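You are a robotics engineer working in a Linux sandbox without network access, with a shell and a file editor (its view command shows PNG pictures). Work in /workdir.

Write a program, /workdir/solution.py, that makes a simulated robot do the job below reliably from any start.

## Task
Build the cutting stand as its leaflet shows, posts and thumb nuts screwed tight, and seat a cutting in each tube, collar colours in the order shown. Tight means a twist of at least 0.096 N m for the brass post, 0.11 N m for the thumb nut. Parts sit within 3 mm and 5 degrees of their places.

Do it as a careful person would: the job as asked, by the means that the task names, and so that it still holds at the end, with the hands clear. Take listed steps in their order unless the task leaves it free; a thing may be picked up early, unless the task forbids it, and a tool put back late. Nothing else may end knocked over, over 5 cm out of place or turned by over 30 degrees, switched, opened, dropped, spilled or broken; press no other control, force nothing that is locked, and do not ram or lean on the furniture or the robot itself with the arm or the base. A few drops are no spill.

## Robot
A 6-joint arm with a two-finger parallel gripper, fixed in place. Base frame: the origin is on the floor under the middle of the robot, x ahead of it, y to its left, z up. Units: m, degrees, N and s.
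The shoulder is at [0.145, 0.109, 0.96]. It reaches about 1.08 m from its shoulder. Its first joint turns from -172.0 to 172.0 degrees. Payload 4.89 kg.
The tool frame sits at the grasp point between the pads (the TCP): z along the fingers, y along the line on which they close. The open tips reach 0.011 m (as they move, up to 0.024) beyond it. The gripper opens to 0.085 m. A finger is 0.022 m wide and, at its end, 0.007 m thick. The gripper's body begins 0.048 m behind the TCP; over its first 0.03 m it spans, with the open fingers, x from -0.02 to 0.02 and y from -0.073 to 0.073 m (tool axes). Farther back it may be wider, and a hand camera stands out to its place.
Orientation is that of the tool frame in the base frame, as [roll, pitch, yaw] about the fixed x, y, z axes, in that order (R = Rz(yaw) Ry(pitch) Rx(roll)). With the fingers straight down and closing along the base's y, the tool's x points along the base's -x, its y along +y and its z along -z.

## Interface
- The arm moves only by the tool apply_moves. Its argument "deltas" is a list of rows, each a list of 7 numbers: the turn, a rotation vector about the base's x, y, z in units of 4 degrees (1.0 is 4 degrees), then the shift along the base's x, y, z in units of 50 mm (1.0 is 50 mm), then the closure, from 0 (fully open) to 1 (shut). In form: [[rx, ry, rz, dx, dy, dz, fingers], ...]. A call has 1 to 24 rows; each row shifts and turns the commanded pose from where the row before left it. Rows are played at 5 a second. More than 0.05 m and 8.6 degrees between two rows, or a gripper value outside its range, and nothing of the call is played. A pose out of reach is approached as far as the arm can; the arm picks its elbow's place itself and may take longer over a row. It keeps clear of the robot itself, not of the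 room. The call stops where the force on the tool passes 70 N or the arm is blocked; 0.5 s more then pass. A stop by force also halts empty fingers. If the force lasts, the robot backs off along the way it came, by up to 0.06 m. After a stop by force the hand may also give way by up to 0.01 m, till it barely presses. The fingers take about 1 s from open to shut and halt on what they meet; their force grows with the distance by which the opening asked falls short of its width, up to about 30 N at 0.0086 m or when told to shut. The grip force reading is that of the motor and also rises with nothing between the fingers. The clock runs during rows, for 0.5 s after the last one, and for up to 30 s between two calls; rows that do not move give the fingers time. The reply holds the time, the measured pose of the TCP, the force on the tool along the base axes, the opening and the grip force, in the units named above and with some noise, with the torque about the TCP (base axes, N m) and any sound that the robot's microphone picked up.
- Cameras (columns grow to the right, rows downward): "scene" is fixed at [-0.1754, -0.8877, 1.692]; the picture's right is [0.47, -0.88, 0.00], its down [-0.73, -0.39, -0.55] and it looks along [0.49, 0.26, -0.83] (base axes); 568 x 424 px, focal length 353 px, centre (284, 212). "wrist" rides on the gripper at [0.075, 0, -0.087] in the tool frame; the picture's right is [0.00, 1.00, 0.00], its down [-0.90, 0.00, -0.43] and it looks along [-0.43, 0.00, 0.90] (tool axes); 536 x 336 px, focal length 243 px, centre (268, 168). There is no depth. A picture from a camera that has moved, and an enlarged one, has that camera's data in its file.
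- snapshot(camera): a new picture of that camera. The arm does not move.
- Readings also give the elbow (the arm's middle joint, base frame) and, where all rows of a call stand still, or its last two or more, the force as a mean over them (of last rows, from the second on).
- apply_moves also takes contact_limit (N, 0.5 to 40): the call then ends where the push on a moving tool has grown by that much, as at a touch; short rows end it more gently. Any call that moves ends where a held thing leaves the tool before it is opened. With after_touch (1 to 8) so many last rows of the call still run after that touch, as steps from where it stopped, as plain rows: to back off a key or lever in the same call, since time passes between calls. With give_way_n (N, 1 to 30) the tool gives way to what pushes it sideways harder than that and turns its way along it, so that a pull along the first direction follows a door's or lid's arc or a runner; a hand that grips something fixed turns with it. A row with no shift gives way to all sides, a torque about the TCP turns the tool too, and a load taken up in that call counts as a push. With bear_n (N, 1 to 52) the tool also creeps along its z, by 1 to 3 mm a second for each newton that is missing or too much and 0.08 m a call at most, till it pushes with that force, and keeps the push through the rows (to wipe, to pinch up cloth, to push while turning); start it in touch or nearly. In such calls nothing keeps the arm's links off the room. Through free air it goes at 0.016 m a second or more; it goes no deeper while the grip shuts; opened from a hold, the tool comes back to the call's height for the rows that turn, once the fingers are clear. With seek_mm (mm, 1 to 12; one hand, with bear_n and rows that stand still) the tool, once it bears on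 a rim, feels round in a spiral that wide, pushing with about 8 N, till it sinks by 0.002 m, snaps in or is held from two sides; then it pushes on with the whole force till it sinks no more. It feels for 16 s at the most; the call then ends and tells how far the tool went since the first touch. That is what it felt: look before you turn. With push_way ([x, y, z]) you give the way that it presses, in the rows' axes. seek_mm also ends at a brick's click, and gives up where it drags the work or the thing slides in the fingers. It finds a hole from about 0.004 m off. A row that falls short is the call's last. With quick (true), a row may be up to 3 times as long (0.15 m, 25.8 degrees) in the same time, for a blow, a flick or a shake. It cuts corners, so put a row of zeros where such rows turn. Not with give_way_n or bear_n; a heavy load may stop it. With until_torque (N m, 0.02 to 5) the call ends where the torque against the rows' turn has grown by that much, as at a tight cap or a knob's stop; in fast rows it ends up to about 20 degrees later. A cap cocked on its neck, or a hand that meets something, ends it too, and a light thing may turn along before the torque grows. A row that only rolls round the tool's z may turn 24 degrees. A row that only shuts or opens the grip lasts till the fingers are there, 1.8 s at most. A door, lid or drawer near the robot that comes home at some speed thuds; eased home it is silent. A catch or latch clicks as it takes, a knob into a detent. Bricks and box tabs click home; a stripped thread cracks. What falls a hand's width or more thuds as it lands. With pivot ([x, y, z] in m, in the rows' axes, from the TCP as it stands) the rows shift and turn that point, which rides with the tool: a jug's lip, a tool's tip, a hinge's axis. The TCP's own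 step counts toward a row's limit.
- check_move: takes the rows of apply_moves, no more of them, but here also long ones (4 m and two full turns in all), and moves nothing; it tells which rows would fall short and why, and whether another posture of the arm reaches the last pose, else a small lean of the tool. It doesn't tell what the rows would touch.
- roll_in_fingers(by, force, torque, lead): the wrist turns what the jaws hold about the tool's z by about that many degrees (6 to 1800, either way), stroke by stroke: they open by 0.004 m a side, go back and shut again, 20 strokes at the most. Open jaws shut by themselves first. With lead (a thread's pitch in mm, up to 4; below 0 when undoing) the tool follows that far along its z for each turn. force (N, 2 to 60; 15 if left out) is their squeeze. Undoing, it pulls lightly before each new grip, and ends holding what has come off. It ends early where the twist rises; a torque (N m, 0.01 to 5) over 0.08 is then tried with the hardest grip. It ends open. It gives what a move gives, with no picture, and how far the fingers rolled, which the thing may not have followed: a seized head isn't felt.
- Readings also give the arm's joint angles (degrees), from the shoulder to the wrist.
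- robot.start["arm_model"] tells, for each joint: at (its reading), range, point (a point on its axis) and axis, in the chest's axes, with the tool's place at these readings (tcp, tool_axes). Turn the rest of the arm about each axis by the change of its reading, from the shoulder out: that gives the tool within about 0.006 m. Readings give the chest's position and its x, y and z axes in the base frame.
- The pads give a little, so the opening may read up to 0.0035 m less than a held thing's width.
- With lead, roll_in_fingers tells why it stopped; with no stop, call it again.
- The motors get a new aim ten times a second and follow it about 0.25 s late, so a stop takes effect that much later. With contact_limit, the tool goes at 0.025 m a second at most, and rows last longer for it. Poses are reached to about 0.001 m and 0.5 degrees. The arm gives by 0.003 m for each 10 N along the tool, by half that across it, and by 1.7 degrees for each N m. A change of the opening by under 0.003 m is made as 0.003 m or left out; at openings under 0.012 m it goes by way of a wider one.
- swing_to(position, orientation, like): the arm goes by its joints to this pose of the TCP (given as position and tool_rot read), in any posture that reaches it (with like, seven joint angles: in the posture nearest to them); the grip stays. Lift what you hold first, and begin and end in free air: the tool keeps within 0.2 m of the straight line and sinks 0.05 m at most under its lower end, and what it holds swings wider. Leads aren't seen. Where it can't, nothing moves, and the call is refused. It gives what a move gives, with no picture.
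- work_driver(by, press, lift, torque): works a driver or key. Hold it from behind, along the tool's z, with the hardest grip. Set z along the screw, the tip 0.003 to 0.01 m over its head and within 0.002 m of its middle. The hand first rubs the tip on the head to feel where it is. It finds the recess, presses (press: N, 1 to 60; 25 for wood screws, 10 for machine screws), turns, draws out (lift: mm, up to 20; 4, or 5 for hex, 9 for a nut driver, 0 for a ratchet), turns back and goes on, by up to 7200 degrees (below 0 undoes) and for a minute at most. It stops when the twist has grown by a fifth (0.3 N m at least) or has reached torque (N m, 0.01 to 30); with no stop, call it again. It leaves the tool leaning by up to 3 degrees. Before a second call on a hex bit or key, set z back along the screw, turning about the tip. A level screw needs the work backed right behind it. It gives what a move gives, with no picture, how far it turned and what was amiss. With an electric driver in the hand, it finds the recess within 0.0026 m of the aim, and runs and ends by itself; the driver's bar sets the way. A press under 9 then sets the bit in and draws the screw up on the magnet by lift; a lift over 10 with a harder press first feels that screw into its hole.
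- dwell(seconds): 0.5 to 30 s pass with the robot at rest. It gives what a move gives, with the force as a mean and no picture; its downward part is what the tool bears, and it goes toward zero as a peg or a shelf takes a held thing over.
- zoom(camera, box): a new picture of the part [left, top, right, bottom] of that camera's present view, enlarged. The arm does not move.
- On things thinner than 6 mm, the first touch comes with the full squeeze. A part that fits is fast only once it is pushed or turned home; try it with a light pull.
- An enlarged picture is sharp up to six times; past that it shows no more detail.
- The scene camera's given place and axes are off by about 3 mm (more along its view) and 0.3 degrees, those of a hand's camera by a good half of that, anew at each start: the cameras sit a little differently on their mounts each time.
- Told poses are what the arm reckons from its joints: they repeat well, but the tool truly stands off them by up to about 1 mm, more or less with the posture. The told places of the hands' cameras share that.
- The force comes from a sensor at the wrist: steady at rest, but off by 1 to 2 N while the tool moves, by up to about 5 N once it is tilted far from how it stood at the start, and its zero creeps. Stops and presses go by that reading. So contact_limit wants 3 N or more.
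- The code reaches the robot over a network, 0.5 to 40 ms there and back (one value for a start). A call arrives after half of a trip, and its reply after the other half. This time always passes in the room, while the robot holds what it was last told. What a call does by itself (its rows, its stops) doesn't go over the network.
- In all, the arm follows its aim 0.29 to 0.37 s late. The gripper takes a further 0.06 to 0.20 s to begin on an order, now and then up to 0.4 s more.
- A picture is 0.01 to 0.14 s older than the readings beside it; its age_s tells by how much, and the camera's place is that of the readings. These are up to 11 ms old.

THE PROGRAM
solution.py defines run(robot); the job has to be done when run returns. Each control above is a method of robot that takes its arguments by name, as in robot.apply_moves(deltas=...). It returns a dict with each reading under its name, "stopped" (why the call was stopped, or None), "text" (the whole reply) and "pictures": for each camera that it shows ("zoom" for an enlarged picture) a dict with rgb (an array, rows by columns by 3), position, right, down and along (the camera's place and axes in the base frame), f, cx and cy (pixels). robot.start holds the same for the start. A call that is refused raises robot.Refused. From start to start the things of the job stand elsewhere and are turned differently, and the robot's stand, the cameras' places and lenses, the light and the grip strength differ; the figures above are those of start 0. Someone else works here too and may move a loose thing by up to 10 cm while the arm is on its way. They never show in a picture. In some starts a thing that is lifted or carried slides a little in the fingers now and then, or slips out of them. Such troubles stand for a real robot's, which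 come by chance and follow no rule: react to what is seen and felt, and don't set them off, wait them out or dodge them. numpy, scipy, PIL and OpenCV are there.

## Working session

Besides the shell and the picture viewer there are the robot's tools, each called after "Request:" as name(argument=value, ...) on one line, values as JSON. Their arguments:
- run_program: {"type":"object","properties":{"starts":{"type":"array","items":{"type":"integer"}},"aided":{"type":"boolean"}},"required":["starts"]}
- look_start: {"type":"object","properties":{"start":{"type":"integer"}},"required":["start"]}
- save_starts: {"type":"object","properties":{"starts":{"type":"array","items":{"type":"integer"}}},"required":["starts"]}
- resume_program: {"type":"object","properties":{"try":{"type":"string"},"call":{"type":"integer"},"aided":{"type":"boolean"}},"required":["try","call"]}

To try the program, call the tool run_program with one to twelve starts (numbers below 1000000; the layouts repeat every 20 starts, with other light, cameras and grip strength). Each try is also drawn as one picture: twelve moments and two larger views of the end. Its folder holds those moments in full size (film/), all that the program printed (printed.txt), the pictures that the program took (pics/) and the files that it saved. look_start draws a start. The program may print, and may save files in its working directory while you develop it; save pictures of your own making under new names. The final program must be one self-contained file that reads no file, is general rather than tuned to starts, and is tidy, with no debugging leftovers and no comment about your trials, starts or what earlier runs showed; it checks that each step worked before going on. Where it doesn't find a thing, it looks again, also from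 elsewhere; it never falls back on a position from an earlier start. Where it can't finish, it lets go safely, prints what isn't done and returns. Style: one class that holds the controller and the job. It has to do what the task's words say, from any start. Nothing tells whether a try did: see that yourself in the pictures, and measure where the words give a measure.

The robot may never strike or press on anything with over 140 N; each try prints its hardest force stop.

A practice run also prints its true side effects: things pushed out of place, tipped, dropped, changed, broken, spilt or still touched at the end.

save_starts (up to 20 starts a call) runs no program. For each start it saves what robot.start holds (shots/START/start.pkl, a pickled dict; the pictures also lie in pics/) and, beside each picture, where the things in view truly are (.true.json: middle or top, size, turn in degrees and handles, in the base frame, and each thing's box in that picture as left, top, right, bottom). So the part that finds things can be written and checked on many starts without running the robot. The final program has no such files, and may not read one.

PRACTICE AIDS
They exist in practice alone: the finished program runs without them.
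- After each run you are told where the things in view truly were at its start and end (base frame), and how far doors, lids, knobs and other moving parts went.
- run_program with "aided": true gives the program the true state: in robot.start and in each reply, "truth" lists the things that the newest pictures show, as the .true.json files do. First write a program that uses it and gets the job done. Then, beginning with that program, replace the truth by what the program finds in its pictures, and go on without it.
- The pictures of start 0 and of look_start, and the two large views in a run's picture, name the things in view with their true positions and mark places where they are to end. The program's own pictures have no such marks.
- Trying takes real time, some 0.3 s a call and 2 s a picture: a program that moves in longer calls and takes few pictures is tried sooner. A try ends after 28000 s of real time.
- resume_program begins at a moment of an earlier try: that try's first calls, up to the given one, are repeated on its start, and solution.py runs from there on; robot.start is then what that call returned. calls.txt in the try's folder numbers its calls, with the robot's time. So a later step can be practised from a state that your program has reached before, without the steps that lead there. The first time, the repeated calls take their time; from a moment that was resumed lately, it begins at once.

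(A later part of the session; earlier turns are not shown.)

```bash
cd /workdir && cat runs/011_start20/log.txt | cut -c1-330; ls runs/011_start20 runs/011_start20/pics | head -70 | tr '\n' ' '
```

```text
   ! 1 snapshot {'taken': ''}  None None None
   ! 3 zoom {'1.00 times; it has an f, cx and cy of its own': ''}  None None None
   ! 5 zoom {'1.00 times; it has an f, cx and cy of its own': ''}  None None None
   ! 7 zoom {'1.00 times; it has an f, cx and cy of its own': ''}  None None None
   ! 9 zoom {'1.00 times; it has an f, cx and cy of its own': ''}  None None None
   ! 11 zoom {'1.00 times; it has an f, cx and cy of its own': ''}  None None None
   ! 13 zoom {'1.00 times; it has an f, cx and cy of its own': ''}  None None None
13 15.7 leaflet 0.805 [ 0.465  -0.8297  0.7491] yaw -132.5 tilt 60.0
   ! 16 zoom {'1.17 times; it has an f, cx and cy of its own': ''}  None None None
   ! 18 zoom {'1.16 times; it has an f, cx and cy of its own': ''}  None None None
   ! 20 zoom {'1.31 times; it has an f, cx and cy of its own': ''}  None None None
   ! 22 zoom {'1.16 times; it has an f, cx and cy of its own': ''}  None None None
   ! 24 zoom {'1.17 times; it has an f, cx and cy of its own': ''}  None None None
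   ! 26 zoom {'1.80 times; it has an f, cx and cy of its own': ''}  None None None
26 44.3 base 0.957 [ 0.3819 -0.7101  0.7701] yaw 45.5 tilt 0.0 ERR [-0.1  0.9 -1.9] tyaw -134.0 ttilt 0 [ 1.7589  0.0684 -3.08   -3.3215 -0.7881  1.24  ]
   ! 28 zoom {'3.57 times; it has an f, cx and cy of its own': ''}  None None None
28 47.2 plate 0.4286978
   ! 30 zoom {'3.44 times; it has an f, cx and cy of its own': ''}  None None None
30 49.3 order ['yellow', 'white', 'red', 'blue', 'orange'] 0.042 0.091
30 49.3 stock ('post', None) [(0.75, array([ 0.2053, -0.8803,  0.7735])), (0.75, array([ 0.1417, -0.8169,  0.7732]))]
   ! 32 zoom {'2.68 times; it has an f, cx and cy of its own': ''}  None None None
32 57.5 close post 0.819 [ 0.1417 -0.8167  0.7724] yaw 0.0 tilt 0.0 ERR [ 0.7  0.3 -1.1] tyaw -135.0 ttilt 0
   ! 34 zoom {'2.52 times; it has an f, cx and cy of its own': ''}  None None None
34 60.4 over post 0.851 [ 0.1413 -0.8165  0.7723] yaw 0.0 tilt 0.0 ERR [ 0.3  0.5 -1.2] tyaw -135.0 ttilt 0
46 73.4 grip post 0.018 32.000 [0.8, 0.1, 1.1]
   ! 47 zoom {'1.92 times; it has an f, cx and cy of its own': ''}  None None None
47 73.4 held0 post 0.826 [ 0.14   -0.816   0.7734] yaw -84.3 tilt 0.2 ERR [-0.9  1.1 -1.1] tyaw -135.0 ttilt 0 TRUEIN [-0.1 -0.1 16.9] NOM [ 0.4  0.2 18.2] w 0.0179
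   ! 49 zoom {'1.92 times; it has an f, cx and cy of its own': ''}  None None None
49 74.7 held1 post 0.444 [ 0.1406 -0.8155  0.7943] yaw -84.3 tilt 2.3 ERR [-0.  -0.3 20.8] tyaw -142.0 ttilt 0 TRUEIN [-0.2 -0.3 49. ] NOM [ 0.4  0.2 18.2] w 0.0055
   ! 50 snapshot {'taken': ''}  None None None
   ! 52 zoom {'1.00 times; it has an f, cx and cy of its own': ''}  None None None
   ! 54 zoom {'1.00 times; it has an f, cx and cy of its own': ''}  None None None
   ! 56 zoom {'1.00 times; it has an f, cx and cy of its own': ''}  None None None
   ! 58 zoom {'1.00 times; it has an f, cx and cy of its own': ''}  None None None
   ! 60 zoom {'1.00 times; it has an f, cx and cy of its own': ''}  None None None
   ! 62 zoom {'1.00 times; it has an f, cx and cy of its own': ''}  None None None
62 90.7 stock ('post', None) [(0.77, array([ 0.2052, -0.8804,  0.7732]))]
   ! 63 apply_moves {'heard': 'thud'}  [0.2016, -0.8795, 0.9591] [-0.6, -0.8, 1.2] 0.038
   ! 64 zoom {'2.67 times; it has an f, cx and cy of its own': ''}  None None None
64 99.2 close post 0.832 [ 0.2052 -0.8802  0.7733] yaw 0.0 tilt 0.0 ERR [ 0.2  0.8 -0.2] tyaw -135.0 ttilt 0
   ! 66 zoom {'2.53 times; it has an f, cx and cy of its own': ''}  None None None
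66 102.1 over post 0.806 [ 0.2052 -0.8802  0.7715] yaw 0.0 tilt 0.0 ERR [ 0.2  0.8 -2. ] tyaw -135.0 ttilt 0
78 115.2 grip post 0.018 31.700 [0.2, -0.2, 0.4]
   ! 79 zoom {'1.93 times; it has an f, cx and cy of its own': ''}  None None None
79 115.2 held0 post 0.827 [ 0.2051 -0.8806  0.7711] yaw -80.9 tilt 0.3 ERR [ 0.2  0.6 -3.4] tyaw -135.0 ttilt 0 TRUEIN [-1.1 -0.9 14.7] NOM [-0.2 -0.2 18. ] w 0.0177
   ! 81 zoom {'1.93 times; it has an f, cx and cy of its own': ''}  None None None
81 116.5 held1 post 0.808 [ 0.2053 -0.8806  0.8014] yaw -80.9 tilt 0.0 ERR [ 0.3  0.5 -3.1] tyaw -135.0 ttilt 0 TRUEIN [-1.  -0.6 15.2] NOM [-0.2 -0.2 18. ] w 0.0177
   ! 82 apply_moves {'stopped': 'stopped in row 11: the held thing left the tool; the commanded pose is now the measured one', 'heard': 'thud', 'stopped in row 11': 'the held thing left the tool; the commanded pose is now the measured one'}  [0.3841, -0.7183, 0.999] [0.3, -0.1, 0.5] 0.0
Traceback (most recent call last):
  File "solution.py", line 933, in run
    b.build()
    ~~~~~~~^^
  File "solution.py", line 872, in build
    self.mount_part(POSTS, x)
    ~~~~~~~~~~~~~~~^^^^^^^^^^
  File "solution.py", line 846, in mount_part
    if not self.insert(kind, x):
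           ~~~~~~~~~~~^^^^^^^^^
  File "solution.py", line 798, in insert
    self.check_stand()
    ~~~~~~~~~~~~~~~~^^
  File "solution.py", line 615, in check_stand
    views = self.look(self.base.p + 0.04 * UP, headings, 0.26 + 0.05 * attempt, 14, 0.11 + 0.3 * attempt)
  File "solution.py", line 487, in look
    self.travel(hand, 2)
    ~~~~~~~~~~~^^^^^^^^^
  File "solution.py", line 442, in travel
    raise Unfinished("the arm was stopped on its way: " + str(self.reply["stopped"]))
<run_path>.Unfinished: the arm was stopped on its way: stopped in row 11: the held thing left the tool; the commanded pose is now the measured one
runs/011_start20: calls.txt film film.png log.txt pics printed.txt solution.py views.pkl  runs/011_start20/pics: 000_scene.json 000_scene.png 000_wrist.json 000_wrist.png 001_scene.json 001_scene.png 003_zoom.json 003_zoom.png 006_zoom.json 006_zoom.png 008_zoom.json 008_zoom.png 010_zoom.json 010_zoom.png 013_zoom.json 013_zoom.png 015_zoom.json 015_zoom.png 019_zoom.json 019_zoom.png 021_zoom.json 021_zoom.png 024_zoom.json 024_zoom.png 026_zoom.json 026_zoom.png 029_zoom.json 029_zoom.png 031_zoom.json 031_zoom.png 034_zoom.json 034_zoom.png 036_zoom.json 036_zoom.png 039_zoom.json 039_zoom.png 041_zoom.json 041_zoom.png 056_zoom.json 056_zoom.png 059_zoom.json 059_zoom.png 060_scene.json 060_scene.png 062_zoom.json 062_zoom.png 065_zoom.json 065_zoom.png 067_zoom.json 067_zoom.png 069_zoom.json 069_zoom.png 072_zoom.json 072_zoom.png 074_zoom.json 074_zoom.png 077_zoom.json 077_zoom.png 079_zoom.json 
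```

```bash
cd /workdir && cat runs/011_start36/log.txt | cut -c1-260 | sed 's/np.float64//g; s/array//g'
```

```text
   ! 1 snapshot {'taken': ''}  None None None
   ! 3 zoom {'1.00 times; it has an f, cx and cy of its own': ''}  None None None
   ! 5 zoom {'1.00 times; it has an f, cx and cy of its own': ''}  None None None
   ! 7 zoom {'1.00 times; it has an f, cx and cy of its own': ''}  None None None
   ! 9 zoom {'1.00 times; it has an f, cx and cy of its own': ''}  None None None
   ! 11 zoom {'1.00 times; it has an f, cx and cy of its own': ''}  None None None
   ! 13 zoom {'1.00 times; it has an f, cx and cy of its own': ''}  None None None
13 15.8 leaflet 0.869 [ 0.5155 -0.6582  0.7555] yaw -135.0 tilt 59.2
   ! 16 zoom {'1.16 times; it has an f, cx and cy of its own': ''}  None None None
   ! 18 zoom {'1.16 times; it has an f, cx and cy of its own': ''}  None None None
   ! 20 zoom {'1.29 times; it has an f, cx and cy of its own': ''}  None None None
   ! 22 zoom {'1.16 times; it has an f, cx and cy of its own': ''}  None None None
   ! 24 zoom {'1.16 times; it has an f, cx and cy of its own': ''}  None None None
   ! 26 zoom {'1.80 times; it has an f, cx and cy of its own': ''}  None None None
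26 44.0 base 0.947 [ 0.4275 -0.5454  0.7707] yaw 47.5 tilt 0.0 ERR [ 1.5 -0.4 -1.3] tyaw -133.0 ttilt 0 [ 0.1595  0.7466 -0.4774  1.4551  3.0498  0.6724]
   ! 28 zoom {'3.57 times; it has an f, cx and cy of its own': ''}  None None None
28 47.0 plate 0.47112155
   ! 30 zoom {'3.45 times; it has an f, cx and cy of its own': ''}  None None None
30 48.9 order ['yellow', 'white', 'red', 'blue', 'orange'] 0.040 0.090
30 48.9 stock ('post', None) [(0.8, ([ 0.2557, -0.7084,  0.7734])), (0.78, ([ 0.1918, -0.6445,  0.7733]))]
   ! 32 zoom {'2.68 times; it has an f, cx and cy of its own': ''}  None None None
32 56.4 close post 0.868 [ 0.1918 -0.6444  0.7729] yaw 0.0 tilt 0.0 ERR [ 0.8 -1.4 -0.6] tyaw -135.0 ttilt 0
   ! 34 zoom {'2.51 times; it has an f, cx and cy of its own': ''}  None None None
34 59.4 over post 0.784 [ 0.1918 -0.6444  0.7727] yaw 0.0 tilt 0.0 ERR [ 0.8 -1.4 -0.8] tyaw -135.0 ttilt 0
45 71.9 grip post 0.018 41.400 [-1.1, -0.1, -0.3]
   ! 46 zoom {'1.93 times; it has an f, cx and cy of its own': ''}  None None None
46 71.9 held0 post 0.792 [ 0.1921 -0.644   0.7723] yaw -78.2 tilt 0.3 ERR [ 1.2 -0.8 -2.2] tyaw -135.0 ttilt 1 TRUEIN [ 1.4 -0.1 16.9] NOM [-0.1 -0.1 18.6] w 0.0175
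   ! 48 zoom {'1.93 times; it has an f, cx and cy of its own': ''}  None None None
48 73.2 held1 post 0.800 [ 0.1924 -0.6446  0.8022] yaw -78.2 tilt 0.5 ERR [ 0.4 -1.2 -1.3] tyaw -135.0 ttilt 1 TRUEIN [ 0.9  0.5 17.7] NOM [-0.1 -0.1 18.6] w 0.0175
   ! 50 zoom {'1.74 times; it has an f, cx and cy of its own': ''}  None None None
50 76.5 stand 0.972 [ 0.4271 -0.5455  0.7707] yaw -132.6 tilt 0.0 ERR [ 1.1 -0.5 -1.3] tyaw -133.0 ttilt 0
   ! 54 zoom {'1.93 times; it has an f, cx and cy of its own': ''}  None None None
54 80.8 held2 post 0.781 [ 0.5237 -0.4417  0.7871] yaw -42.6 tilt 0.9 ERR [ 2.2 -1.2 -3.4] tyaw -99.0 ttilt 0 TRUEIN [ 0.9 -0.4 17. ] NOM [-0.1 -0.1 18.6] w 0.0175
   ! 55 apply_moves {'stopped': "stopped in row 5: the force on the tool changed by as much as was asked; the commanded pose now lies on the row's line, as far along as the tool got", 'stopped in row 5': "the force on the tool changed by as much as was asked; 
55 82.5 lowered post [-0.0003  0.0003  0.0039] [-0.7, 0.5, 0.6] stopped in row 5: the force on the tool changed by as much as was asked; the commanded pose now lies on the row's line, as far along as the tool got
   ! 56 roll_in_fingers {'fingers rolled': 1060.0, 'strokes': 7}  [0.5214, -0.4407, 0.8368] [-0.3, 0.4, 0.2] 0.0281
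56 146.0 rolled post 1060.000 None [-0.0011  0.0009  0.0661]
   ! 57 roll_in_fingers {'stopped': 'the twist at the wrist rose to the torque asked for', 'fingers rolled': 383.0, 'strokes': 6}  [0.5217, -0.441, 0.8369] [0.6, 0.2, -0.1] 0.0281
57 199.4 rolled post 383.000 the twist at the wrist rose to the torque asked for [-0.0008  0.0006  0.0662]
59 202.1 twist post [0.18]
   ! 62 zoom {'2.61 times; it has an f, cx and cy of its own': ''}  None None None
62 204.4 placed post 0.877 [ 0.5226 -0.4416  0.7707] yaw -132.6 tilt 0.0 ERR [ 0.6 -0.6 -1.8] tyaw -99.0 ttilt 0
   ! 64 zoom {'2.67 times; it has an f, cx and cy of its own': ''}  None None None
64 207.9 close post 0.863 [ 0.2556 -0.708   0.7724] yaw 0.0 tilt 0.0 ERR [ 0.6 -1.  -1.1] tyaw -135.0 ttilt 0
   ! 66 zoom {'2.50 times; it has an f, cx and cy of its own': ''}  None None None
66 211.1 over post 0.794 [ 0.2551 -0.7078  0.774 ] yaw 0.0 tilt 0.0 ERR [ 0.1 -0.8  0.5] tyaw -135.0 ttilt 0
70 217.6 grip post 0.018 40.500 [-0.7, 0.2, 0.4]
   ! 71 zoom {'1.93 times; it has an f, cx and cy of its own': ''}  None None None
71 217.6 held0 post 0.771 [ 0.2559 -0.7081  0.7722] yaw -74.3 tilt 0.2 ERR [ 0.9 -0.9 -2.3] tyaw -135.0 ttilt 0 TRUEIN [ 0.6  0.1 18.3] NOM [-0.1  0.1 18.7] w 0.0175
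   ! 73 zoom {'1.93 times; it has an f, cx and cy of its own': ''}  None None None
73 218.9 held1 post 0.741 [ 0.256  -0.7082  0.8022] yaw -74.3 tilt 0.2 ERR [ 0.9 -1.  -2.3] tyaw -135.0 ttilt 0 TRUEIN [ 0.6  0.1 18.3] NOM [-0.1  0.1 18.7] w 0.0175
   ! 75 zoom {'1.74 times; it has an f, cx and cy of its own': ''}  None None None
75 222.1 stand 0.947 [ 0.4276 -0.5453  0.7707] yaw -132.5 tilt 0.0 ERR [ 1.6 -0.3 -1.3] tyaw -132.0 ttilt 0
   ! 79 zoom {'1.93 times; it has an f, cx and cy of its own': ''}  None None None
79 226.3 held2 post 0.780 [ 0.3335 -0.6498  0.7849] yaw -42.4 tilt 1.0 ERR [ 2.1 -2.3 -3.6] tyaw -103.0 ttilt 0 TRUEIN [ 0.7  0.7 18.9] NOM [-0.1  0.1 18.7] w 0.0175
   ! 80 apply_moves {'stopped': "stopped in row 5: the force on the tool changed by as much as was asked; the commanded pose now lies on the row's line, as far along as the tool got", 'stopped in row 5': "the force on the tool changed by as much as was asked; 
80 227.9 lowered post [-0.0006  0.0003  0.0051] [-0.9, 0.3, -2.1] stopped in row 5: the force on the tool changed by as much as was asked; the commanded pose now lies on the row's line, as far along as the tool got
   ! 81 roll_in_fingers {'fingers rolled': 1090.0, 'strokes': 7}  [0.3315, -0.6488, 0.8389] [-0.5, 0.6, 0.1] 0.0281
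81 291.7 rolled post 1090.000 None [-0.0009  0.0005  0.0682]
   ! 82 roll_in_fingers {'stopped': 'the twist at the wrist rose to the torque asked for', 'fingers rolled': 306.0, 'strokes': 5}  [0.3312, -0.6484, 0.8384] [-0.3, -0.1, -0.2] 0.0281
82 336.1 rolled post 306.000 the twist at the wrist rose to the torque asked for [-0.0012  0.0009  0.0677]
84 338.8 twist post [0.18]
   ! 87 zoom {'2.62 times; it has an f, cx and cy of its own': ''}  None None None
87 341.1 placed post 0.849 [ 0.3318 -0.6493  0.7707] yaw -132.5 tilt 0.0 ERR [ 0.8 -1.3 -1.8] tyaw -100.0 ttilt 0
87 341.1 stock ('rail', None) [(0.78, ([ 0.125 , -0.7679,  0.7923])), (0.59, ([ 0.0896, -0.7325,  0.7925])), (0.59, ([ 0.1605, -0.8031,  0.7924]))]
   ! 89 zoom {'1.06 times; it has an f, cx and cy of its own': ''}  None None None
89 346.1 close rail 0.854 [ 0.1247 -0.768   0.7924] yaw 135.0 tilt 0.0 ERR [ 0.7 -1.  -1.6] tyaw -45.0 ttilt 0
   ! 91 zoom {'1.00 times; it has an f, cx and cy of its own': ''}  None None None
91 348.7 over rail 0.880 [ 0.1245 -0.768   0.7922] yaw 135.0 tilt 0.0 ERR [ 0.5 -1.  -1.8] tyaw -45.0 ttilt 0
103 361.3 grip rail 0.044 39.600 [-0.2, 0.5, 0.1]
   ! 104 zoom {'1.00 times; it has an f, cx and cy of its own': ''}  None None None
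104 361.3 held0 rail 0.793 [ 0.1243 -0.7678  0.7922] yaw 135.3 tilt 0.1 ERR [ 0.3 -0.8 -1.8] tyaw -45.0 ttilt 0 TRUEIN [ 1.   0.5 12.2] NOM [-0.1  0.  13.9] w 0.044
   ! 106 zoom {'1.00 times; it has an f, cx and cy of its own': ''}  None None None
106 362.6 held1 rail 0.697 [ 0.1245 -0.7681  0.8215] yaw 135.4 tilt 0.1 ERR [ 0.5 -1.1 -2.5] tyaw -45.0 ttilt 0 TRUEIN [ 0.9  0.6 12. ] NOM [-0.1  0.  13.9] w 0.044
   ! 108 zoom {'1.60 times; it has an f, cx and cy of its own': ''}  None None None
108 366.5 stand 0.601 [ 0.4274 -0.5454  0.7707] yaw -132.5 tilt 0.0 ERR [ 1.4 -1.4 -1.3] tyaw -132.0 ttilt 0
   ! 115 zoom {'1.00 times; it has an f, cx and cy of its own': ''}  None None None
115 374.3 held2 rail 0.807 [ 0.4288 -0.5452  0.8796] yaw 47.8 tilt 0.4 ERR [ 0.8 -1.1 -1.4] tyaw -133.0 ttilt 0 TRUEIN [ 1.2  0.2 12.6] NOM [-0.1  0.  13.9] w 0.044
   ! 116 apply_moves {'stopped': "stopped in row 7: the force on the tool changed by as much as was asked; the commanded pose now lies on the row's line, as far along as the tool got", 'stopped in row 7': "the force on the tool changed by as much as was asked;
116 376.7 lowered rail [-0.0007 -0.0005 -0.0004] [-0.2, -0.1, 1.0] stopped in row 7: the force on the tool changed by as much as was asked; the commanded pose now lies on the row's line, as far along as the tool got
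   ! 119 zoom {'1.00 times; it has an f, cx and cy of its own': ''}  None None None
119 378.8 placed rail 0.852 [ 0.4287 -0.5456  0.8527] yaw -132.5 tilt 0.0 ERR [ 0.7 -0.6 -1.3] tyaw -132.0 ttilt 0
119 378.8 stock ('thumb nut', None) [(0.78, ([ 0.1199, -0.6527,  0.7727])), (0.76, ([ 0.1836, -0.7167,  0.7728]))]
   ! 121 zoom {'3.14 times; it has an f, cx and cy of its own': ''}  None None None
121 386.5 close thumb nut 0.818 [ 0.1194 -0.6526  0.7735] yaw 0.0 tilt 0.0 ERR [ 0.4 -0.6 -0.5] tyaw -135.0 ttilt 0
   ! 123 zoom {'2.04 times; it has an f, cx and cy of its own': ''}  None None None
123 390.1 over thumb nut 0.785 [ 0.1194 -0.6527  0.7727] yaw 0.0 tilt 0.0 ERR [ 0.4 -0.7 -1.3] tyaw -135.0 ttilt 0
131 398.4 grip thumb nut 0.026 40.400 [-0.1, 0.5, 0.0]
   ! 132 zoom {'3.16 times; it has an f, cx and cy of its own': ''}  None None None
132 398.4 held0 thumb nut 0.889 [ 0.1199 -0.6554  0.7701] yaw -84.7 tilt 2.4 ERR [ 0.9 -3.  -3.9] tyaw -135.0 ttilt 0 TRUEIN [ 0.6 -0.1 19. ] NOM [-0.1 -0.  20.2] w 0.0257
   ! 134 zoom {'3.16 times; it has an f, cx and cy of its own': ''}  None None None
134 399.8 held1 thumb nut 0.824 [ 0.1202 -0.6555  0.7992] yaw -84.7 tilt 2.7 ERR [ 1.1 -3.1 -4.8] tyaw -135.0 ttilt 0 TRUEIN [ 0.3 -0.2 18.7] NOM [-0.1 -0.  20.2] w 0.0257
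   ! 136 zoom {'1.61 times; it has an f, cx and cy of its own': ''}  None None None
136 403.5 stand 0.748 [ 0.4286 -0.5456  0.7707] yaw -132.5 tilt 0.0 ERR [ 2.6 -1.6 -1.3] tyaw -132.0 ttilt 0
   ! 142 zoom {'3.16 times; it has an f, cx and cy of its own': ''}  None None None
142 408.9 held2 thumb nut 0.775 [ 0.526  -0.444   0.8642] yaw -42.3 tilt 3.1 ERR [ 2.7 -2.7 -3.9] tyaw -93.0 ttilt 0 TRUEIN [ 1.1  0.3 19.4] NOM [-0.1 -0.  20.2] w 0.0257
   ! 143 apply_moves {'stopped': "stopped in row 4: the force on the tool changed by as much as was asked; the commanded pose now lies on the row's line, as far along as the tool got", 'stopped in row 4': "the force on the tool changed by as much as was asked;
143 410.3 lowered thumb nut [-0.0007 -0.0001  0.0062] [-1.4, -0.5, 1.2] stopped in row 4: the force on the tool changed by as much as was asked; the commanded pose now lies on the row's line, as far along as the tool got
   ! 144 roll_in_fingers {'fingers rolled': 1060.0, 'strokes': 7}  [0.5217, -0.4406, 0.8851] [-0.2, -0.1, -0.3] 0.0389
144 475.3 rolled thumb nut 1060.000 None [-0.0021  0.001   0.0324]
   ! 145 roll_in_fingers {'fingers rolled': 900.0, 'strokes': 6}  [0.5217, -0.4408, 0.8836] [-0.2, 0.3, -0.1] 0.0389
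145 538.6 rolled thumb nut 900.000 None [-0.0021  0.0008  0.0309]
   ! 146 roll_in_fingers {'stopped': 'the twist at the wrist rose to the torque asked for', 'fingers rolled': 203.0, 'strokes': 4}  [0.5217, -0.441, 0.8835] [-0.3, 0.4, 0.2] 0.0389
146 573.5 rolled thumb nut 203.000 the twist at the wrist rose to the torque asked for [-0.0021  0.0006  0.0308]
148 576.2 twist thumb nut [0.15]
   ! 151 zoom {'2.16 times; it has an f, cx and cy of its own': ''}  None None None
151 578.3 placed thumb nut 0.780 [ 0.5227 -0.4413  0.8527] yaw -132.5 tilt 0.0 ERR [ 0.7 -1.3 -1.3] tyaw -116.0 ttilt 0
   ! 153 zoom {'3.13 times; it has an f, cx and cy of its own': ''}  None None None
153 582.2 close thumb nut 0.776 [ 0.18   -0.7151  0.7805] yaw 0.0 tilt 0.0 ERR [-2.   0.9  6.5] tyaw -135.0 ttilt 0
   ! 155 zoom {'2.05 times; it has an f, cx and cy of its own': ''}  None None None
155 585.9 over thumb nut 0.827 [ 0.1831 -0.7166  0.7729] yaw 0.0 tilt 0.0 ERR [ 1.1 -0.6 -1.1] tyaw -135.0 ttilt 0
167 597.6 grip thumb nut 0.026 40.600 [0.2, 0.5, 0.5]
   ! 168 zoom {'3.16 times; it has an f, cx and cy of its own': ''}  None None None
168 597.6 held0 thumb nut 0.813 [ 0.1842 -0.7193  0.7697] yaw -80.2 tilt 2.4 ERR [ 1.2 -2.9 -4.3] tyaw -136.0 ttilt 0 TRUEIN [ 0.3 -0.  18.7] NOM [-0.2 -0.  19.8] w 0.0257
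   ! 170 zoom {'3.16 times; it has an f, cx and cy of its own': ''}  None None None
170 599.0 held1 thumb nut 0.778 [ 0.1838 -0.7193  0.8003] yaw -80.2 tilt 2.1 ERR [ 0.7 -3.  -4.7] tyaw -136.0 ttilt 0 TRUEIN [ 0.6  0.3 18.1] NOM [-0.2 -0.  19.8] w 0.0257
   ! 172 zoom {'1.60 times; it has an f, cx and cy of its own': ''}  None None None
172 602.5 stand 0.770 [ 0.429  -0.5453  0.7707] yaw -132.3 tilt 0.0 ERR [ 2.  -0.3 -1.3] tyaw -132.0 ttilt 0
   ! 179 zoom {'3.16 times; it has an f, cx and cy of its own': ''}  None None None
179 608.7 held2 thumb nut 0.771 [ 0.3355 -0.6512  0.8645] yaw -42.6 tilt 2.6 ERR [ 2.3 -2.9 -4.5] tyaw -98.0 ttilt 1 TRUEIN [ 0.6  0.4 17.8] NOM [-0.2 -0.  19.8] w 0.0257
   ! 180 apply_moves {'stopped': "stopped in row 4: the force on the tool changed by as much as was asked; the commanded pose now lies on the row's line, as far along as the tool got", 'stopped in row 4': "the force on the tool changed by as much as was asked;
180 610.1 lowered thumb nut [-0.0007 -0.0007  0.0062] [-1.1, 0.2, 0.7] stopped in row 4: the force on the tool changed by as much as was asked; the commanded pose now lies on the row's line, as far along as the tool got
   ! 181 roll_in_fingers {'fingers rolled': 1090.0, 'strokes': 7}  [0.3327, -0.6501, 0.8851] [0.0, 0.9, -0.4] 0.0389
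181 677.3 rolled thumb nut 1090.000 None [-0.0015 -0.0004  0.0324]
   ! 182 roll_in_fingers {'fingers rolled': 900.0, 'strokes': 6}  [0.3325, -0.6491, 0.8844] [-0.6, 0.2, 0.1] 0.0389
182 741.7 rolled thumb nut 900.000 None [-0.0017  0.0006  0.0317]
   ! 183 roll_in_fingers {'stopped': 'the twist at the wrist rose to the torque asked for', 'fingers rolled': 129.0, 'strokes': 3}  [0.3322, -0.6496, 0.8845] [-0.6, 0.8, 0.0] 0.0389
183 767.1 rolled thumb nut 129.000 the twist at the wrist rose to the torque asked for [-0.002   0.0001  0.0318]
185 769.6 twist thumb nut [0.21]
   ! 188 zoom {'2.14 times; it has an f, cx and cy of its own': ''}  None None None
188 771.7 placed thumb nut 0.814 [ 0.3328 -0.65    0.8527] yaw -132.3 tilt 0.0 ERR [-0.2 -1.  -1.3] tyaw -111.0 ttilt 0
188 771.7 stock ('tube', None) [(0.64, ([ 0.5116, -0.293 ,  0.7725])), (0.64, ([ 0.467 , -0.25  ,  0.7738])), (0.62, ([ 0.5561, -0.337 ,  0.7724])), (0.48, ([ 0.6005, -0.3806,  0.7719])), (0.48, ([ 0.5029, -1.1274,  0.7634])), (0.47, a
   ! 191 zoom {'2.59 times; it has an f, cx and cy of its own': ''}  None None None
191 782.7 close tube 0.783 [ 0.468  -0.249   0.7725] yaw 0.0 tilt 0.0 ERR [ 1. -1. -1.] tyaw -135.0 ttilt 0
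< truncated lines 135-171 >
260 868.8 held0 tube 0.723 [ 0.5539 -0.3352  0.7726] yaw -33.9 tilt 1.0 ERR [-0.3  0.3 -2. ] tyaw -135.0 ttilt 0 TRUEIN [ 0.6  0.  61.8] NOM [-0.4 -0.1 64.1] w 0.0265
   ! 262 zoom {'2.21 times; it has an f, cx and cy of its own': ''}  None None None
262 870.5 held1 tube 0.785 [ 0.5535 -0.3351  0.8882] yaw -33.9 tilt 1.3 ERR [-0.5  0.2 -1.3] tyaw -135.0 ttilt 0 TRUEIN [ 1.3 -0.  61.8] NOM [-0.4 -0.1 64.1] w 0.0265
   ! 264 zoom {'2.07 times; it has an f, cx and cy of its own': ''}  None None None
264 873.5 stand 0.662 [ 0.4297 -0.5457  0.7707] yaw -132.2 tilt 0.0 ERR [ 2.7 -0.7 -1.3] tyaw -132.0 ttilt 0
   ! 271 zoom {'2.21 times; it has an f, cx and cy of its own': ''}  None None None
271 881.5 held2 tube 0.866 [ 0.4326 -0.544   0.8596] yaw -131.8 tilt 1.0 ERR [ 1.  -0.5 -1.9] tyaw 127.0 ttilt 0 TRUEIN [ 1.5  0.1 61.9] NOM [-0.4 -0.1 64.1] w 0.0265
   ! 272 apply_moves {'stopped': "stopped in row 20: the force on the tool changed by as much as was asked; the commanded pose now lies on the row's line, as far along as the tool got", 'stopped in row 20': "the force on the tool changed by as much as was aske
272 886.2 lowered tube [-0.0006  0.0003  0.0045] [-0.3, 0.3, -0.8] stopped in row 20: the force on the tool changed by as much as was asked; the commanded pose now lies on the row's line, as far along as the tool got
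   ! 273 apply_moves {'the tool went since the first touch': [-0.0028, 0.0036, 0.0001]}  [0.4268, -0.5422, 0.8787] [-1.1, -15.2, 7.0] 0.0265
273 903.9 sought tube [-0.0032  0.0035 -0.0006] [-1.1, -15.2, 7.0] None
   ! 276 zoom {'2.63 times; it has an f, cx and cy of its own': ''}  None None None
276 906.9 placed tube 0.617 [ 0.4299 -0.5452  0.7627] yaw -132.2 tilt 0.0 ERR [ 0.9 -0.2 -0.8] tyaw 126.0 ttilt 0
   ! 278 zoom {'2.62 times; it has an f, cx and cy of its own': ''}  None None None
278 912.2 close tube 0.794 [ 0.599  -0.3807  0.7732] yaw 0.0 tilt 0.0 ERR [ 0.  -0.7 -0.3] tyaw -135.0 ttilt 0
   ! 280 zoom {'2.60 times; it has an f, cx and cy of its own': ''}  None None None
280 915.2 over tube 0.736 [ 0.5996 -0.3805  0.7721] yaw 0.0 tilt 0.0 ERR [ 0.6 -0.5 -1.4] tyaw -135.0 ttilt 0
291 926.1 grip tube 0.026 40.900 [0.4, 0.3, 0.6]
   ! 292 zoom {'2.21 times; it has an f, cx and cy of its own': ''}  None None None
292 926.1 held0 tube 0.714 [ 0.598  -0.3793  0.7726] yaw -35.4 tilt 0.8 ERR [-0.4  0.2 -1.9] tyaw -135.0 ttilt 0 TRUEIN [ 1.8  0.1 62.2] NOM [ 1.  -0.  64.5] w 0.0265
   ! 294 zoom {'2.21 times; it has an f, cx and cy of its own': ''}  None None None
294 927.9 held1 tube 0.791 [ 0.5979 -0.3792  0.8871] yaw -35.4 tilt 0.7 ERR [-0.6 -0.6 -1.4] tyaw -135.0 ttilt 0 TRUEIN [ 2.1  0.8 62.7] NOM [ 1.  -0.  64.5] w 0.0265
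   ! 296 zoom {'2.08 times; it has an f, cx and cy of its own': ''}  None None None
296 930.6 stand 0.650 [ 0.4296 -0.5452  0.7707] yaw -132.2 tilt 0.0 ERR [ 1.6 -0.2 -1.3] tyaw -132.0 ttilt 0
   ! 301 zoom {'2.21 times; it has an f, cx and cy of its own': ''}  None None None
301 936.9 held2 tube 0.843 [ 0.3993 -0.5815  0.859 ] yaw -132.1 tilt 0.8 ERR [ 1.7  0.1 -1.5] tyaw 128.0 ttilt 0 TRUEIN [ 2.  -0.1 62.7] NOM [ 1.  -0.  64.5] w 0.0265
302 941.6 lowered tube [-0.0008  0.     -0.0008] [-2.0, 0.7, 3.0] None
   ! 305 zoom {'2.63 times; it has an f, cx and cy of its own': ''}  None None None
305 943.7 placed tube 0.553 [ 0.3961 -0.5823  0.7627] yaw -132.2 tilt 0.0 ERR [ 1.1 -0.3 -0.8] tyaw 127.0 ttilt 0
305 943.7 close tube
   ! 306 snapshot {'taken': ''}  None None None
   ! 308 zoom {'1.00 times; it has an f, cx and cy of its own': ''}  None None None
   ! 310 zoom {'1.00 times; it has an f, cx and cy of its own': ''}  None None None
   ! 312 zoom {'1.00 times; it has an f, cx and cy of its own': ''}  None None None
   ! 314 zoom {'1.00 times; it has an f, cx and cy of its own': ''}  None None None
   ! 316 zoom {'1.00 times; it has an f, cx and cy of its own': ''}  None None None
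   ! 318 zoom {'1.00 times; it has an f, cx and cy of its own': ''}  None None None
318 960.0 stock ('tube', None) [(0.78, ([ 0.4657, -0.2471,  0.7257])), (0.58, ([ 0.6436, -0.4244,  0.7724])), (0.42, ([ 0.4343, -0.253 ,  0.772 ])), (0.42, ([ 0.4948, -0.2818,  0.7722])), (0.37, ([ 0.4619, -0.2208,  0.7719])), (0.36, a
   ! 320 zoom {'3.17 times; it has an f, cx and cy of its own': ''}  None None None
320 968.7 close tube
   ! 321 snapshot {'taken': ''}  None None None
   ! 323 zoom {'1.00 times; it has an f, cx and cy of its own': ''}  None None None
   ! 325 zoom {'1.00 times; it has an f, cx and cy of its own': ''}  None None None
   ! 327 zoom {'1.00 times; it has an f, cx and cy of its own': ''}  None None None
   ! 329 zoom {'1.00 times; it has an f, cx and cy of its own': ''}  None None None
   ! 331 zoom {'1.00 times; it has an f, cx and cy of its own': ''}  None None None
   ! 333 zoom {'1.00 times; it has an f, cx and cy of its own': ''}  None None None
333 986.3 stock ('tube', None) [(0.48, ([ 0.6441, -0.4249,  0.7723]))]
   ! 335 zoom {'2.60 times; it has an f, cx and cy of its own': ''}  None None None
335 995.5 close tube 0.825 [ 0.6431 -0.4243  0.7727] yaw 0.0 tilt 0.0 ERR [ 0.1 -0.3 -0.8] tyaw -135.0 ttilt 0
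   ! 337 zoom {'2.59 times; it has an f, cx and cy of its own': ''}  None None None
337 998.5 over tube 0.737 [ 0.643  -0.4244  0.7727] yaw 0.0 tilt 0.0 ERR [ 0.  -0.4 -0.8] tyaw -135.0 ttilt 0
342 1004.3 grip tube 0.026 40.900 [0.2, -0.2, 0.6]
   ! 343 zoom {'2.22 times; it has an f, cx and cy of its own': ''}  None None None
343 1004.3 held0 tube 0.760 [ 0.6439 -0.425   0.7715] yaw -36.0 tilt 0.3 ERR [ 0.6 -2.  -3. ] tyaw -135.0 ttilt 0 TRUEIN [ 0.9  0.9 63. ] NOM [ 0.1 -0.1 65. ] w 0.0265
   ! 345 zoom {'2.22 times; it has an f, cx and cy of its own': ''}  None None None
345 1006.0 held1 tube 0.754 [ 0.6425 -0.424   0.8873] yaw -36.0 tilt 0.6 ERR [-0.1 -0.3 -2.2] tyaw -135.0 ttilt 0 TRUEIN [ 0.7  0.3 62.9] NOM [ 0.1 -0.1 65. ] w 0.0265
   ! 347 zoom {'2.08 times; it has an f, cx and cy of its own': ''}  None None None
347 1009.0 stand 0.648 [ 0.4296 -0.5454  0.7707] yaw -132.1 tilt 0.0 ERR [ 1.6 -0.4 -1.3] tyaw -132.0 ttilt 0
   ! 351 zoom {'2.22 times; it has an f, cx and cy of its own': ''}  None None None
351 1014.4 held2 tube 0.793 [ 0.3662 -0.6165  0.8566] yaw -132.1 tilt 2.1 ERR [ 1.9  0.  -1.9] tyaw 126.0 ttilt 1 TRUEIN [ 1.4 -0.4 65.5] NOM [ 0.1 -0.1 65. ] w 0.0265
   ! 352 apply_moves {'stopped': "stopped in row 20: the force on the tool changed by as much as was asked; the commanded pose now lies on the row's line, as far along as the tool got", 'stopped in row 20': "the force on the tool changed by as much as was aske
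352 1019.2 lowered tube [-0.0007  0.0002  0.0019] [-0.6, -0.4, 1.6] stopped in row 20: the force on the tool changed by as much as was asked; the commanded pose now lies on the row's line, as far along as the tool got
   ! 355 zoom {'2.69 times; it has an f, cx and cy of its own': ''}  None None None
355 1021.3 placed tube 0.586 [ 0.3626 -0.6192  0.7627] yaw -132.1 tilt 0.0 ERR [ 0.6 -0.2 -0.8] tyaw 126.0 ttilt 0
355 1021.3 stock ('cutting', 'yellow') [(0.61, ([ 0.6784, -0.3027,  0.8467]))]
355 1021.3 stock ('cutting', 'white') [(0.75, ([ 0.5461, -0.171 ,  0.8475])), (0.45, ([ 0.828 , -0.8366,  0.849 ])), (0.45, ([ 0.6446, -0.4163,  0.8479])), (0.41, ([ 0.7527, -0.906 ,  0.849 ])), (0.38, ([ 0.7783, -0.6434,  0.8491]))]
355 1021.3 stock ('cutting', 'red') [(0.66, ([ 0.7206, -0.347 ,  0.8489]))]
355 1021.3 stock ('cutting', 'blue') [(0.75, ([ 0.5905, -0.2147,  0.8473]))]
355 1021.3 stock ('cutting', 'orange') [(0.71, ([ 0.634 , -0.2588,  0.8476]))]
   ! 358 zoom {'2.51 times; it has an f, cx and cy of its own': ''}  None None None
358 1048.6 close cutting 0.667 [ 0.6786 -0.3022  0.844 ] yaw 0.0 tilt 0.0 ERR [ 1.6 -1.2 -7. ] tyaw -45.0 ttilt 0
   ! 360 zoom {'2.28 times; it has an f, cx and cy of its own': ''}  None None None
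360 1050.5 over cutting 0.720 [ 0.6785 -0.3021  0.8439] yaw 0.0 tilt 0.0 ERR [ 1.5 -1.1 -7.1] tyaw -45.0 ttilt 0
   ! 366 apply_moves {'stopped': 'stopped in row 1: the held thing left the tool; the commanded pose is now the measured one', 'stopped in row 1': 'the held thing left the tool; the commanded pose is now the measured one'}  [0.6783, -0.3023, 0.8724] [0.2, 0.2,
366 1059.2 grip cutting 0.027 1.700 [0.2, 0.2, 3.5]
   ! 367 zoom {'2.70 times; it has an f, cx and cy of its own': ''}  None None None
367 1059.2 held0 cutting 0.516 [ 0.6798 -0.3027  0.8441] yaw 44.6 tilt 3.7 ERR [ 1.5 -1.  -5.9] tyaw -45.0 ttilt 0 TRUEIN [ 0.1  0.4 29.4] NOM [-0.2 -0.  33.7] w 0.0273
   ! 369 zoom {'2.70 times; it has an f, cx and cy of its own': ''}  None None None
369 1061.2 held1 cutting 0.581 [ 0.6796 -0.3021  0.9731] yaw 44.6 tilt 4.4 ERR [ 1.3 -0.4 -7.9] tyaw -45.0 ttilt 0 TRUEIN [-0.1  0.  28.7] NOM [-0.2 -0.  33.7] w 0.0273
   ! 371 zoom {'1.92 times; it has an f, cx and cy of its own': ''}  None None None
371 1064.7 stand 0.689 [ 0.4296 -0.5451  0.7707] yaw -132.2 tilt 0.0 ERR [ 1.6 -0.1 -1.3] tyaw -132.0 ttilt 0
   ! 376 zoom {'2.70 times; it has an f, cx and cy of its own': ''}  None None None
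376 1069.2 held2 cutting 0.611 [ 0.4986 -0.4736  0.9352] yaw -42.3 tilt 1.3 ERR [ 2.7 -2.7 -8.8] tyaw -132.0 ttilt 0 TRUEIN [ 0.1 -0.2 28.9] NOM [-0.2 -0.  33.7] w 0.0273
377 1073.0 lowered cutting [ 0.0002  0.0002 -0.0024] [1.0, 0.3, 2.3] None
   ! 380 zoom {'2.31 times; it has an f, cx and cy of its own': ''}  None None None
380 1075.1 placed cutting 0.666 [ 0.4968 -0.4708  0.8677] yaw -132.2 tilt 0.0 ERR [-0.2  0.2 -3.3] tyaw -132.0 ttilt 0
   ! 382 zoom {'2.50 times; it has an f, cx and cy of its own': ''}  None None None
382 1079.0 close cutting 0.654 [ 0.5472 -0.1705  0.844 ] yaw 0.0 tilt 0.0 ERR [ 1.2 -0.5 -6. ] tyaw -45.0 ttilt 0
   ! 384 zoom {'2.29 times; it has an f, cx and cy of its own': ''}  None None None
384 1080.8 over cutting 0.747 [ 0.5471 -0.1704  0.8444] yaw 0.0 tilt 0.0 ERR [ 1.1 -0.4 -5.6] tyaw -45.0 ttilt 0
390 1088.8 grip cutting 0.028 1.900 [-0.7, 0.4, 3.4]
   ! 391 zoom {'2.71 times; it has an f, cx and cy of its own': ''}  None None None
391 1088.8 held0 cutting 0.680 [ 0.5484 -0.1705  0.8437] yaw 44.9 tilt 2.6 ERR [ 1.2 -0.7 -6.3] tyaw -45.0 ttilt 0 TRUEIN [-0.3  0.3 29.5] NOM [-0.1  0.  34.1] w 0.0275
   ! 393 zoom {'2.71 times; it has an f, cx and cy of its own': ''}  None None None
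393 1090.7 held1 cutting 0.706 [ 0.5478 -0.171   0.9736] yaw 44.9 tilt 3.1 ERR [ 0.5 -1.2 -4.4] tyaw -45.0 ttilt 0 TRUEIN [-0.2  0.4 29.9] NOM [-0.1  0.  34.1] w 0.0275
   ! 395 zoom {'1.93 times; it has an f, cx and cy of its own': ''}  None None None
395 1094.3 stand 0.621 [ 0.4296 -0.5453  0.7707] yaw -132.2 tilt 0.0 ERR [ 1.6 -0.3 -1.3] tyaw -132.0 ttilt 0
   ! 398 zoom {'2.71 times; it has an f, cx and cy of its own': ''}  None None None
398 1096.6 held2 cutting 0.476 [ 0.4655 -0.51    0.9345] yaw -42.2 tilt 0.8 ERR [ 2.6 -2.1 -7.5] tyaw -134.0 ttilt 0 TRUEIN [-0.  -0.1 31.6] NOM [-0.1  0.  34.1] w 0.0275
399 1100.4 lowered cutting [-0.0002  0.0002 -0.0022] [0.4, 0.5, 2.8] None
   ! 402 zoom {'2.31 times; it has an f, cx and cy of its own': ''}  None None None
402 1102.7 placed cutting 0.689 [ 0.4631 -0.508   0.8677] yaw -132.2 tilt 0.0 ERR [ 0.1  0.  -2.3] tyaw -134.0 ttilt 0
   ! 404 zoom {'2.49 times; it has an f, cx and cy of its own': ''}  None None None
404 1106.4 close cutting 0.677 [ 0.7222 -0.3465  0.8454] yaw 0.0 tilt 0.0 ERR [ 1.2 -0.5 -0.6] tyaw -45.0 ttilt 0
   ! 406 zoom {'2.28 times; it has an f, cx and cy of its own': ''}  None None None
406 1108.2 over cutting 0.743 [ 0.7222 -0.3465  0.8455] yaw 0.0 tilt 0.0 ERR [ 1.2 -0.5 -0.5] tyaw -45.0 ttilt 0
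418 1121.3 grip cutting 0.027 2.100 [1.0, -0.9, 0.7]
   ! 419 zoom {'2.70 times; it has an f, cx and cy of its own': ''}  None None None
419 1121.3 held0 cutting 0.507 [ 0.7248 -0.3451  0.8414] yaw 45.0 tilt 0.6 ERR [ 2.7  0.8 -4.6] tyaw -45.0 ttilt 0 TRUEIN [-0.4  0.4 33.7] NOM [-0.1 -0.  34. ] w 0.0267
   ! 421 zoom {'2.70 times; it has an f, cx and cy of its own': ''}  None None None
421 1123.2 held1 cutting 0.463 [ 0.7256 -0.3451  0.9703] yaw 45.0 tilt 2.8 ERR [ 3.4  0.7 -5.7] tyaw -45.0 ttilt 0 TRUEIN [-0.   0.2 33.2] NOM [-0.1 -0.  34. ] w 0.0267
   ! 422 snapshot {'taken': ''}  None None None
   ! 424 zoom {'1.00 times; it has an f, cx and cy of its own': ''}  None None None
   ! 426 zoom {'1.00 times; it has an f, cx and cy of its own': ''}  None None None
   ! 428 zoom {'1.00 times; it has an f, cx and cy of its own': ''}  None None None
   ! 430 zoom {'1.00 times; it has an f, cx and cy of its own': ''}  None None None
   ! 432 zoom {'1.00 times; it has an f, cx and cy of its own': ''}  None None None
   ! 434 zoom {'1.00 times; it has an f, cx and cy of its own': ''}  None None None
434 1140.7 stock ('cutting', 'red') []
   ! 435 snapshot {'taken': ''}  None None None
   ! 437 zoom {'1.00 times; it has an f, cx and cy of its own': ''}  None None None
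   ! 439 zoom {'1.00 times; it has an f, cx and cy of its own': ''}  None None None
   ! 441 zoom {'1.00 times; it has an f, cx and cy of its own': ''}  None None None
   ! 443 zoom {'1.00 times; it has an f, cx and cy of its own': ''}  None None None
   ! 445 zoom {'1.00 times; it has an f, cx and cy of its own': ''}  None None None
   ! 447 zoom {'1.00 times; it has an f, cx and cy of its own': ''}  None None None
447 1159.7 stock ('cutting', 'red') []
   ! 448 snapshot {'taken': ''}  None None None
   ! 450 zoom {'1.00 times; it has an f, cx and cy of its own': ''}  None None None
   ! 452 zoom {'1.00 times; it has an f, cx and cy of its own': ''}  None None None
   ! 454 zoom {'1.00 times; it has an f, cx and cy of its own': ''}  None None None
   ! 456 zoom {'1.00 times; it has an f, cx and cy of its own': ''}  None None None
   ! 458 zoom {'1.00 times; it has an f, cx and cy of its own': ''}  None None None
   ! 460 zoom {'1.00 times; it has an f, cx and cy of its own': ''}  None None None
460 1179.8 stock ('cutting', 'red') []
   ! 461 snapshot {'taken': ''}  None None None
   ! 463 zoom {'1.00 times; it has an f, cx and cy of its own': ''}  None None None
   ! 465 zoom {'1.00 times; it has an f, cx and cy of its own': ''}  None None None
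   ! 467 zoom {'1.00 times; it has an f, cx and cy of its own': ''}  None None None
   ! 469 zoom {'1.00 times; it has an f, cx and cy of its own': ''}  None None None
   ! 471 zoom {'1.00 times; it has an f, cx and cy of its own': ''}  None None None
   ! 473 zoom {'1.00 times; it has an f, cx and cy of its own': ''}  None None None
Traceback (most recent call last):
  File "solution.py", line 933, in run
    b.build()
    ~~~~~~~^^
  File "solution.py", line 880, in build
    self.mount_part(CUTTINGS, x, colour)
    ~~~~~~~~~~~~~~~^^^^^^^^^^^^^^^^^^^^^
  File "solution.py", line 845, in mount_part
    self.fetch(kind, colour)
    ~~~~~~~~~~^^^^^^^^^^^^^^
  File "solution.py", line 768, in fetch
    raise Unfinished(f"no {colour + ' ' if colour else ''}{kind.name} could be picked up")
<run_path>.Unfinished: no red cutting could be picked up
```

View /workdir/runs/011_start20/film.png

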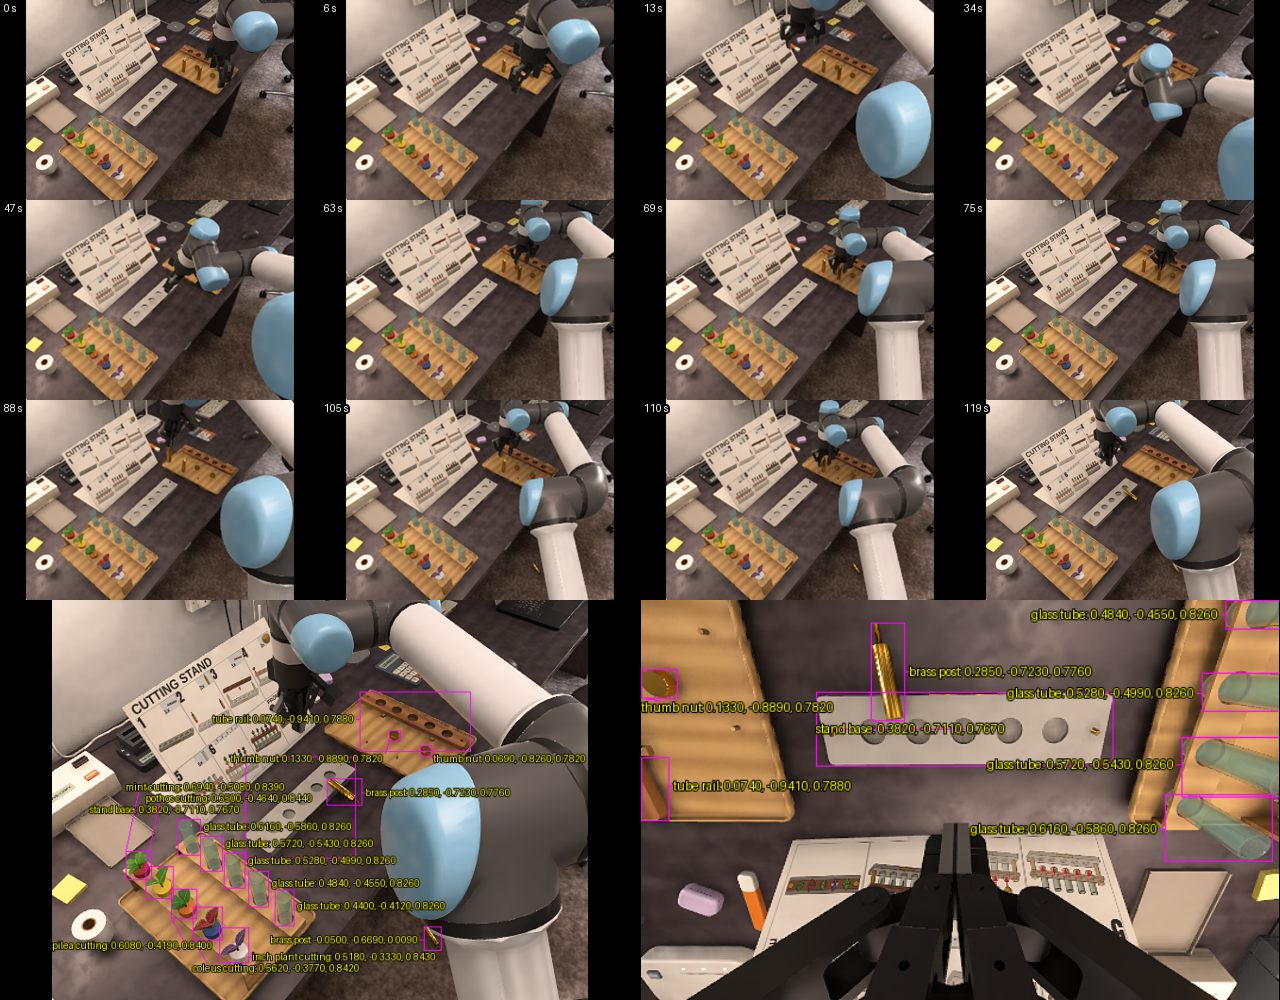

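```bash
cd /workdir && cat runs/011_start20/printed.txt; tail -32 runs/011_start20/calls.txt | tr '\n' ';'; grep -v '^   !' runs/011_start36/log.txt | grep -E 'lowered|sought' | cut -c1-90
```

```text
FAILED Unfinished('the arm was stopped on its way: stopped in row 11: the held thing left the tool; the commanded pose is now the measured one') []
51 78.2 s apply_moves;52 78.2 s zoom;53 80.5 s apply_moves;54 80.5 s zoom;55 82.7 s apply_moves;56 82.7 s zoom;57 85.0 s apply_moves;58 85.0 s zoom;59 87.8 s apply_moves;60 87.8 s zoom;61 90.7 s apply_moves;62 90.7 s zoom;63 99.2 s apply_moves;64 99.2 s zoom;65 102.1 s apply_moves;66 102.1 s zoom;67 103.1 s apply_moves;68 103.9 s apply_moves;69 104.8 s apply_moves;70 105.6 s apply_moves;71 106.4 s apply_moves;72 109.7 s apply_moves;73 110.5 s apply_moves;74 111.3 s apply_moves;75 112.1 s apply_moves;76 113.0 s apply_moves;77 113.8 s apply_moves;78 115.2 s apply_moves;79 115.2 s zoom;80 116.5 s apply_moves;81 116.5 s zoom;82 119.2 s apply_moves;55 82.5 lowered post [-0.0003  0.0003  0.0039] [-0.7, 0.5, 0.6] stopped in row 5: the forc
80 227.9 lowered post [-0.0006  0.0003  0.0051] [-0.9, 0.3, -2.1] stopped in row 5: the fo
116 376.7 lowered rail [-0.0007 -0.0005 -0.0004] [-0.2, -0.1, 1.0] stopped in row 7: the f
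143 410.3 lowered thumb nut [-0.0007 -0.0001  0.0062] [-1.4, -0.5, 1.2] stopped in row 4: 
180 610.1 lowered thumb nut [-0.0007 -0.0007  0.0062] [-1.1, 0.2, 0.7] stopped in row 4: t
213 810.6 lowered tube [-0.0004 -0.0005 -0.0006] [-1.8, 0.4, 2.4] None
245 850.7 lowered tube [-0.0004 -0.     -0.001 ] [-0.5, -0.2, 1.3] stopped in row 20: the 
272 886.2 lowered tube [-0.0006  0.0003  0.0045] [-0.3, 0.3, -0.8] stopped in row 20: the 
273 903.9 sought tube [-0.0032  0.0035 -0.0006] [-1.1, -15.2, 7.0] None
302 941.6 lowered tube [-0.0008  0.     -0.0008] [-2.0, 0.7, 3.0] None
352 1019.2 lowered tube [-0.0007  0.0002  0.0019] [-0.6, -0.4, 1.6] stopped in row 20: the
377 1073.0 lowered cutting [ 0.0002  0.0002 -0.0024] [1.0, 0.3, 2.3] None
399 1100.4 lowered cutting [-0.0002  0.0002 -0.0022] [0.4, 0.5, 2.8] None
```

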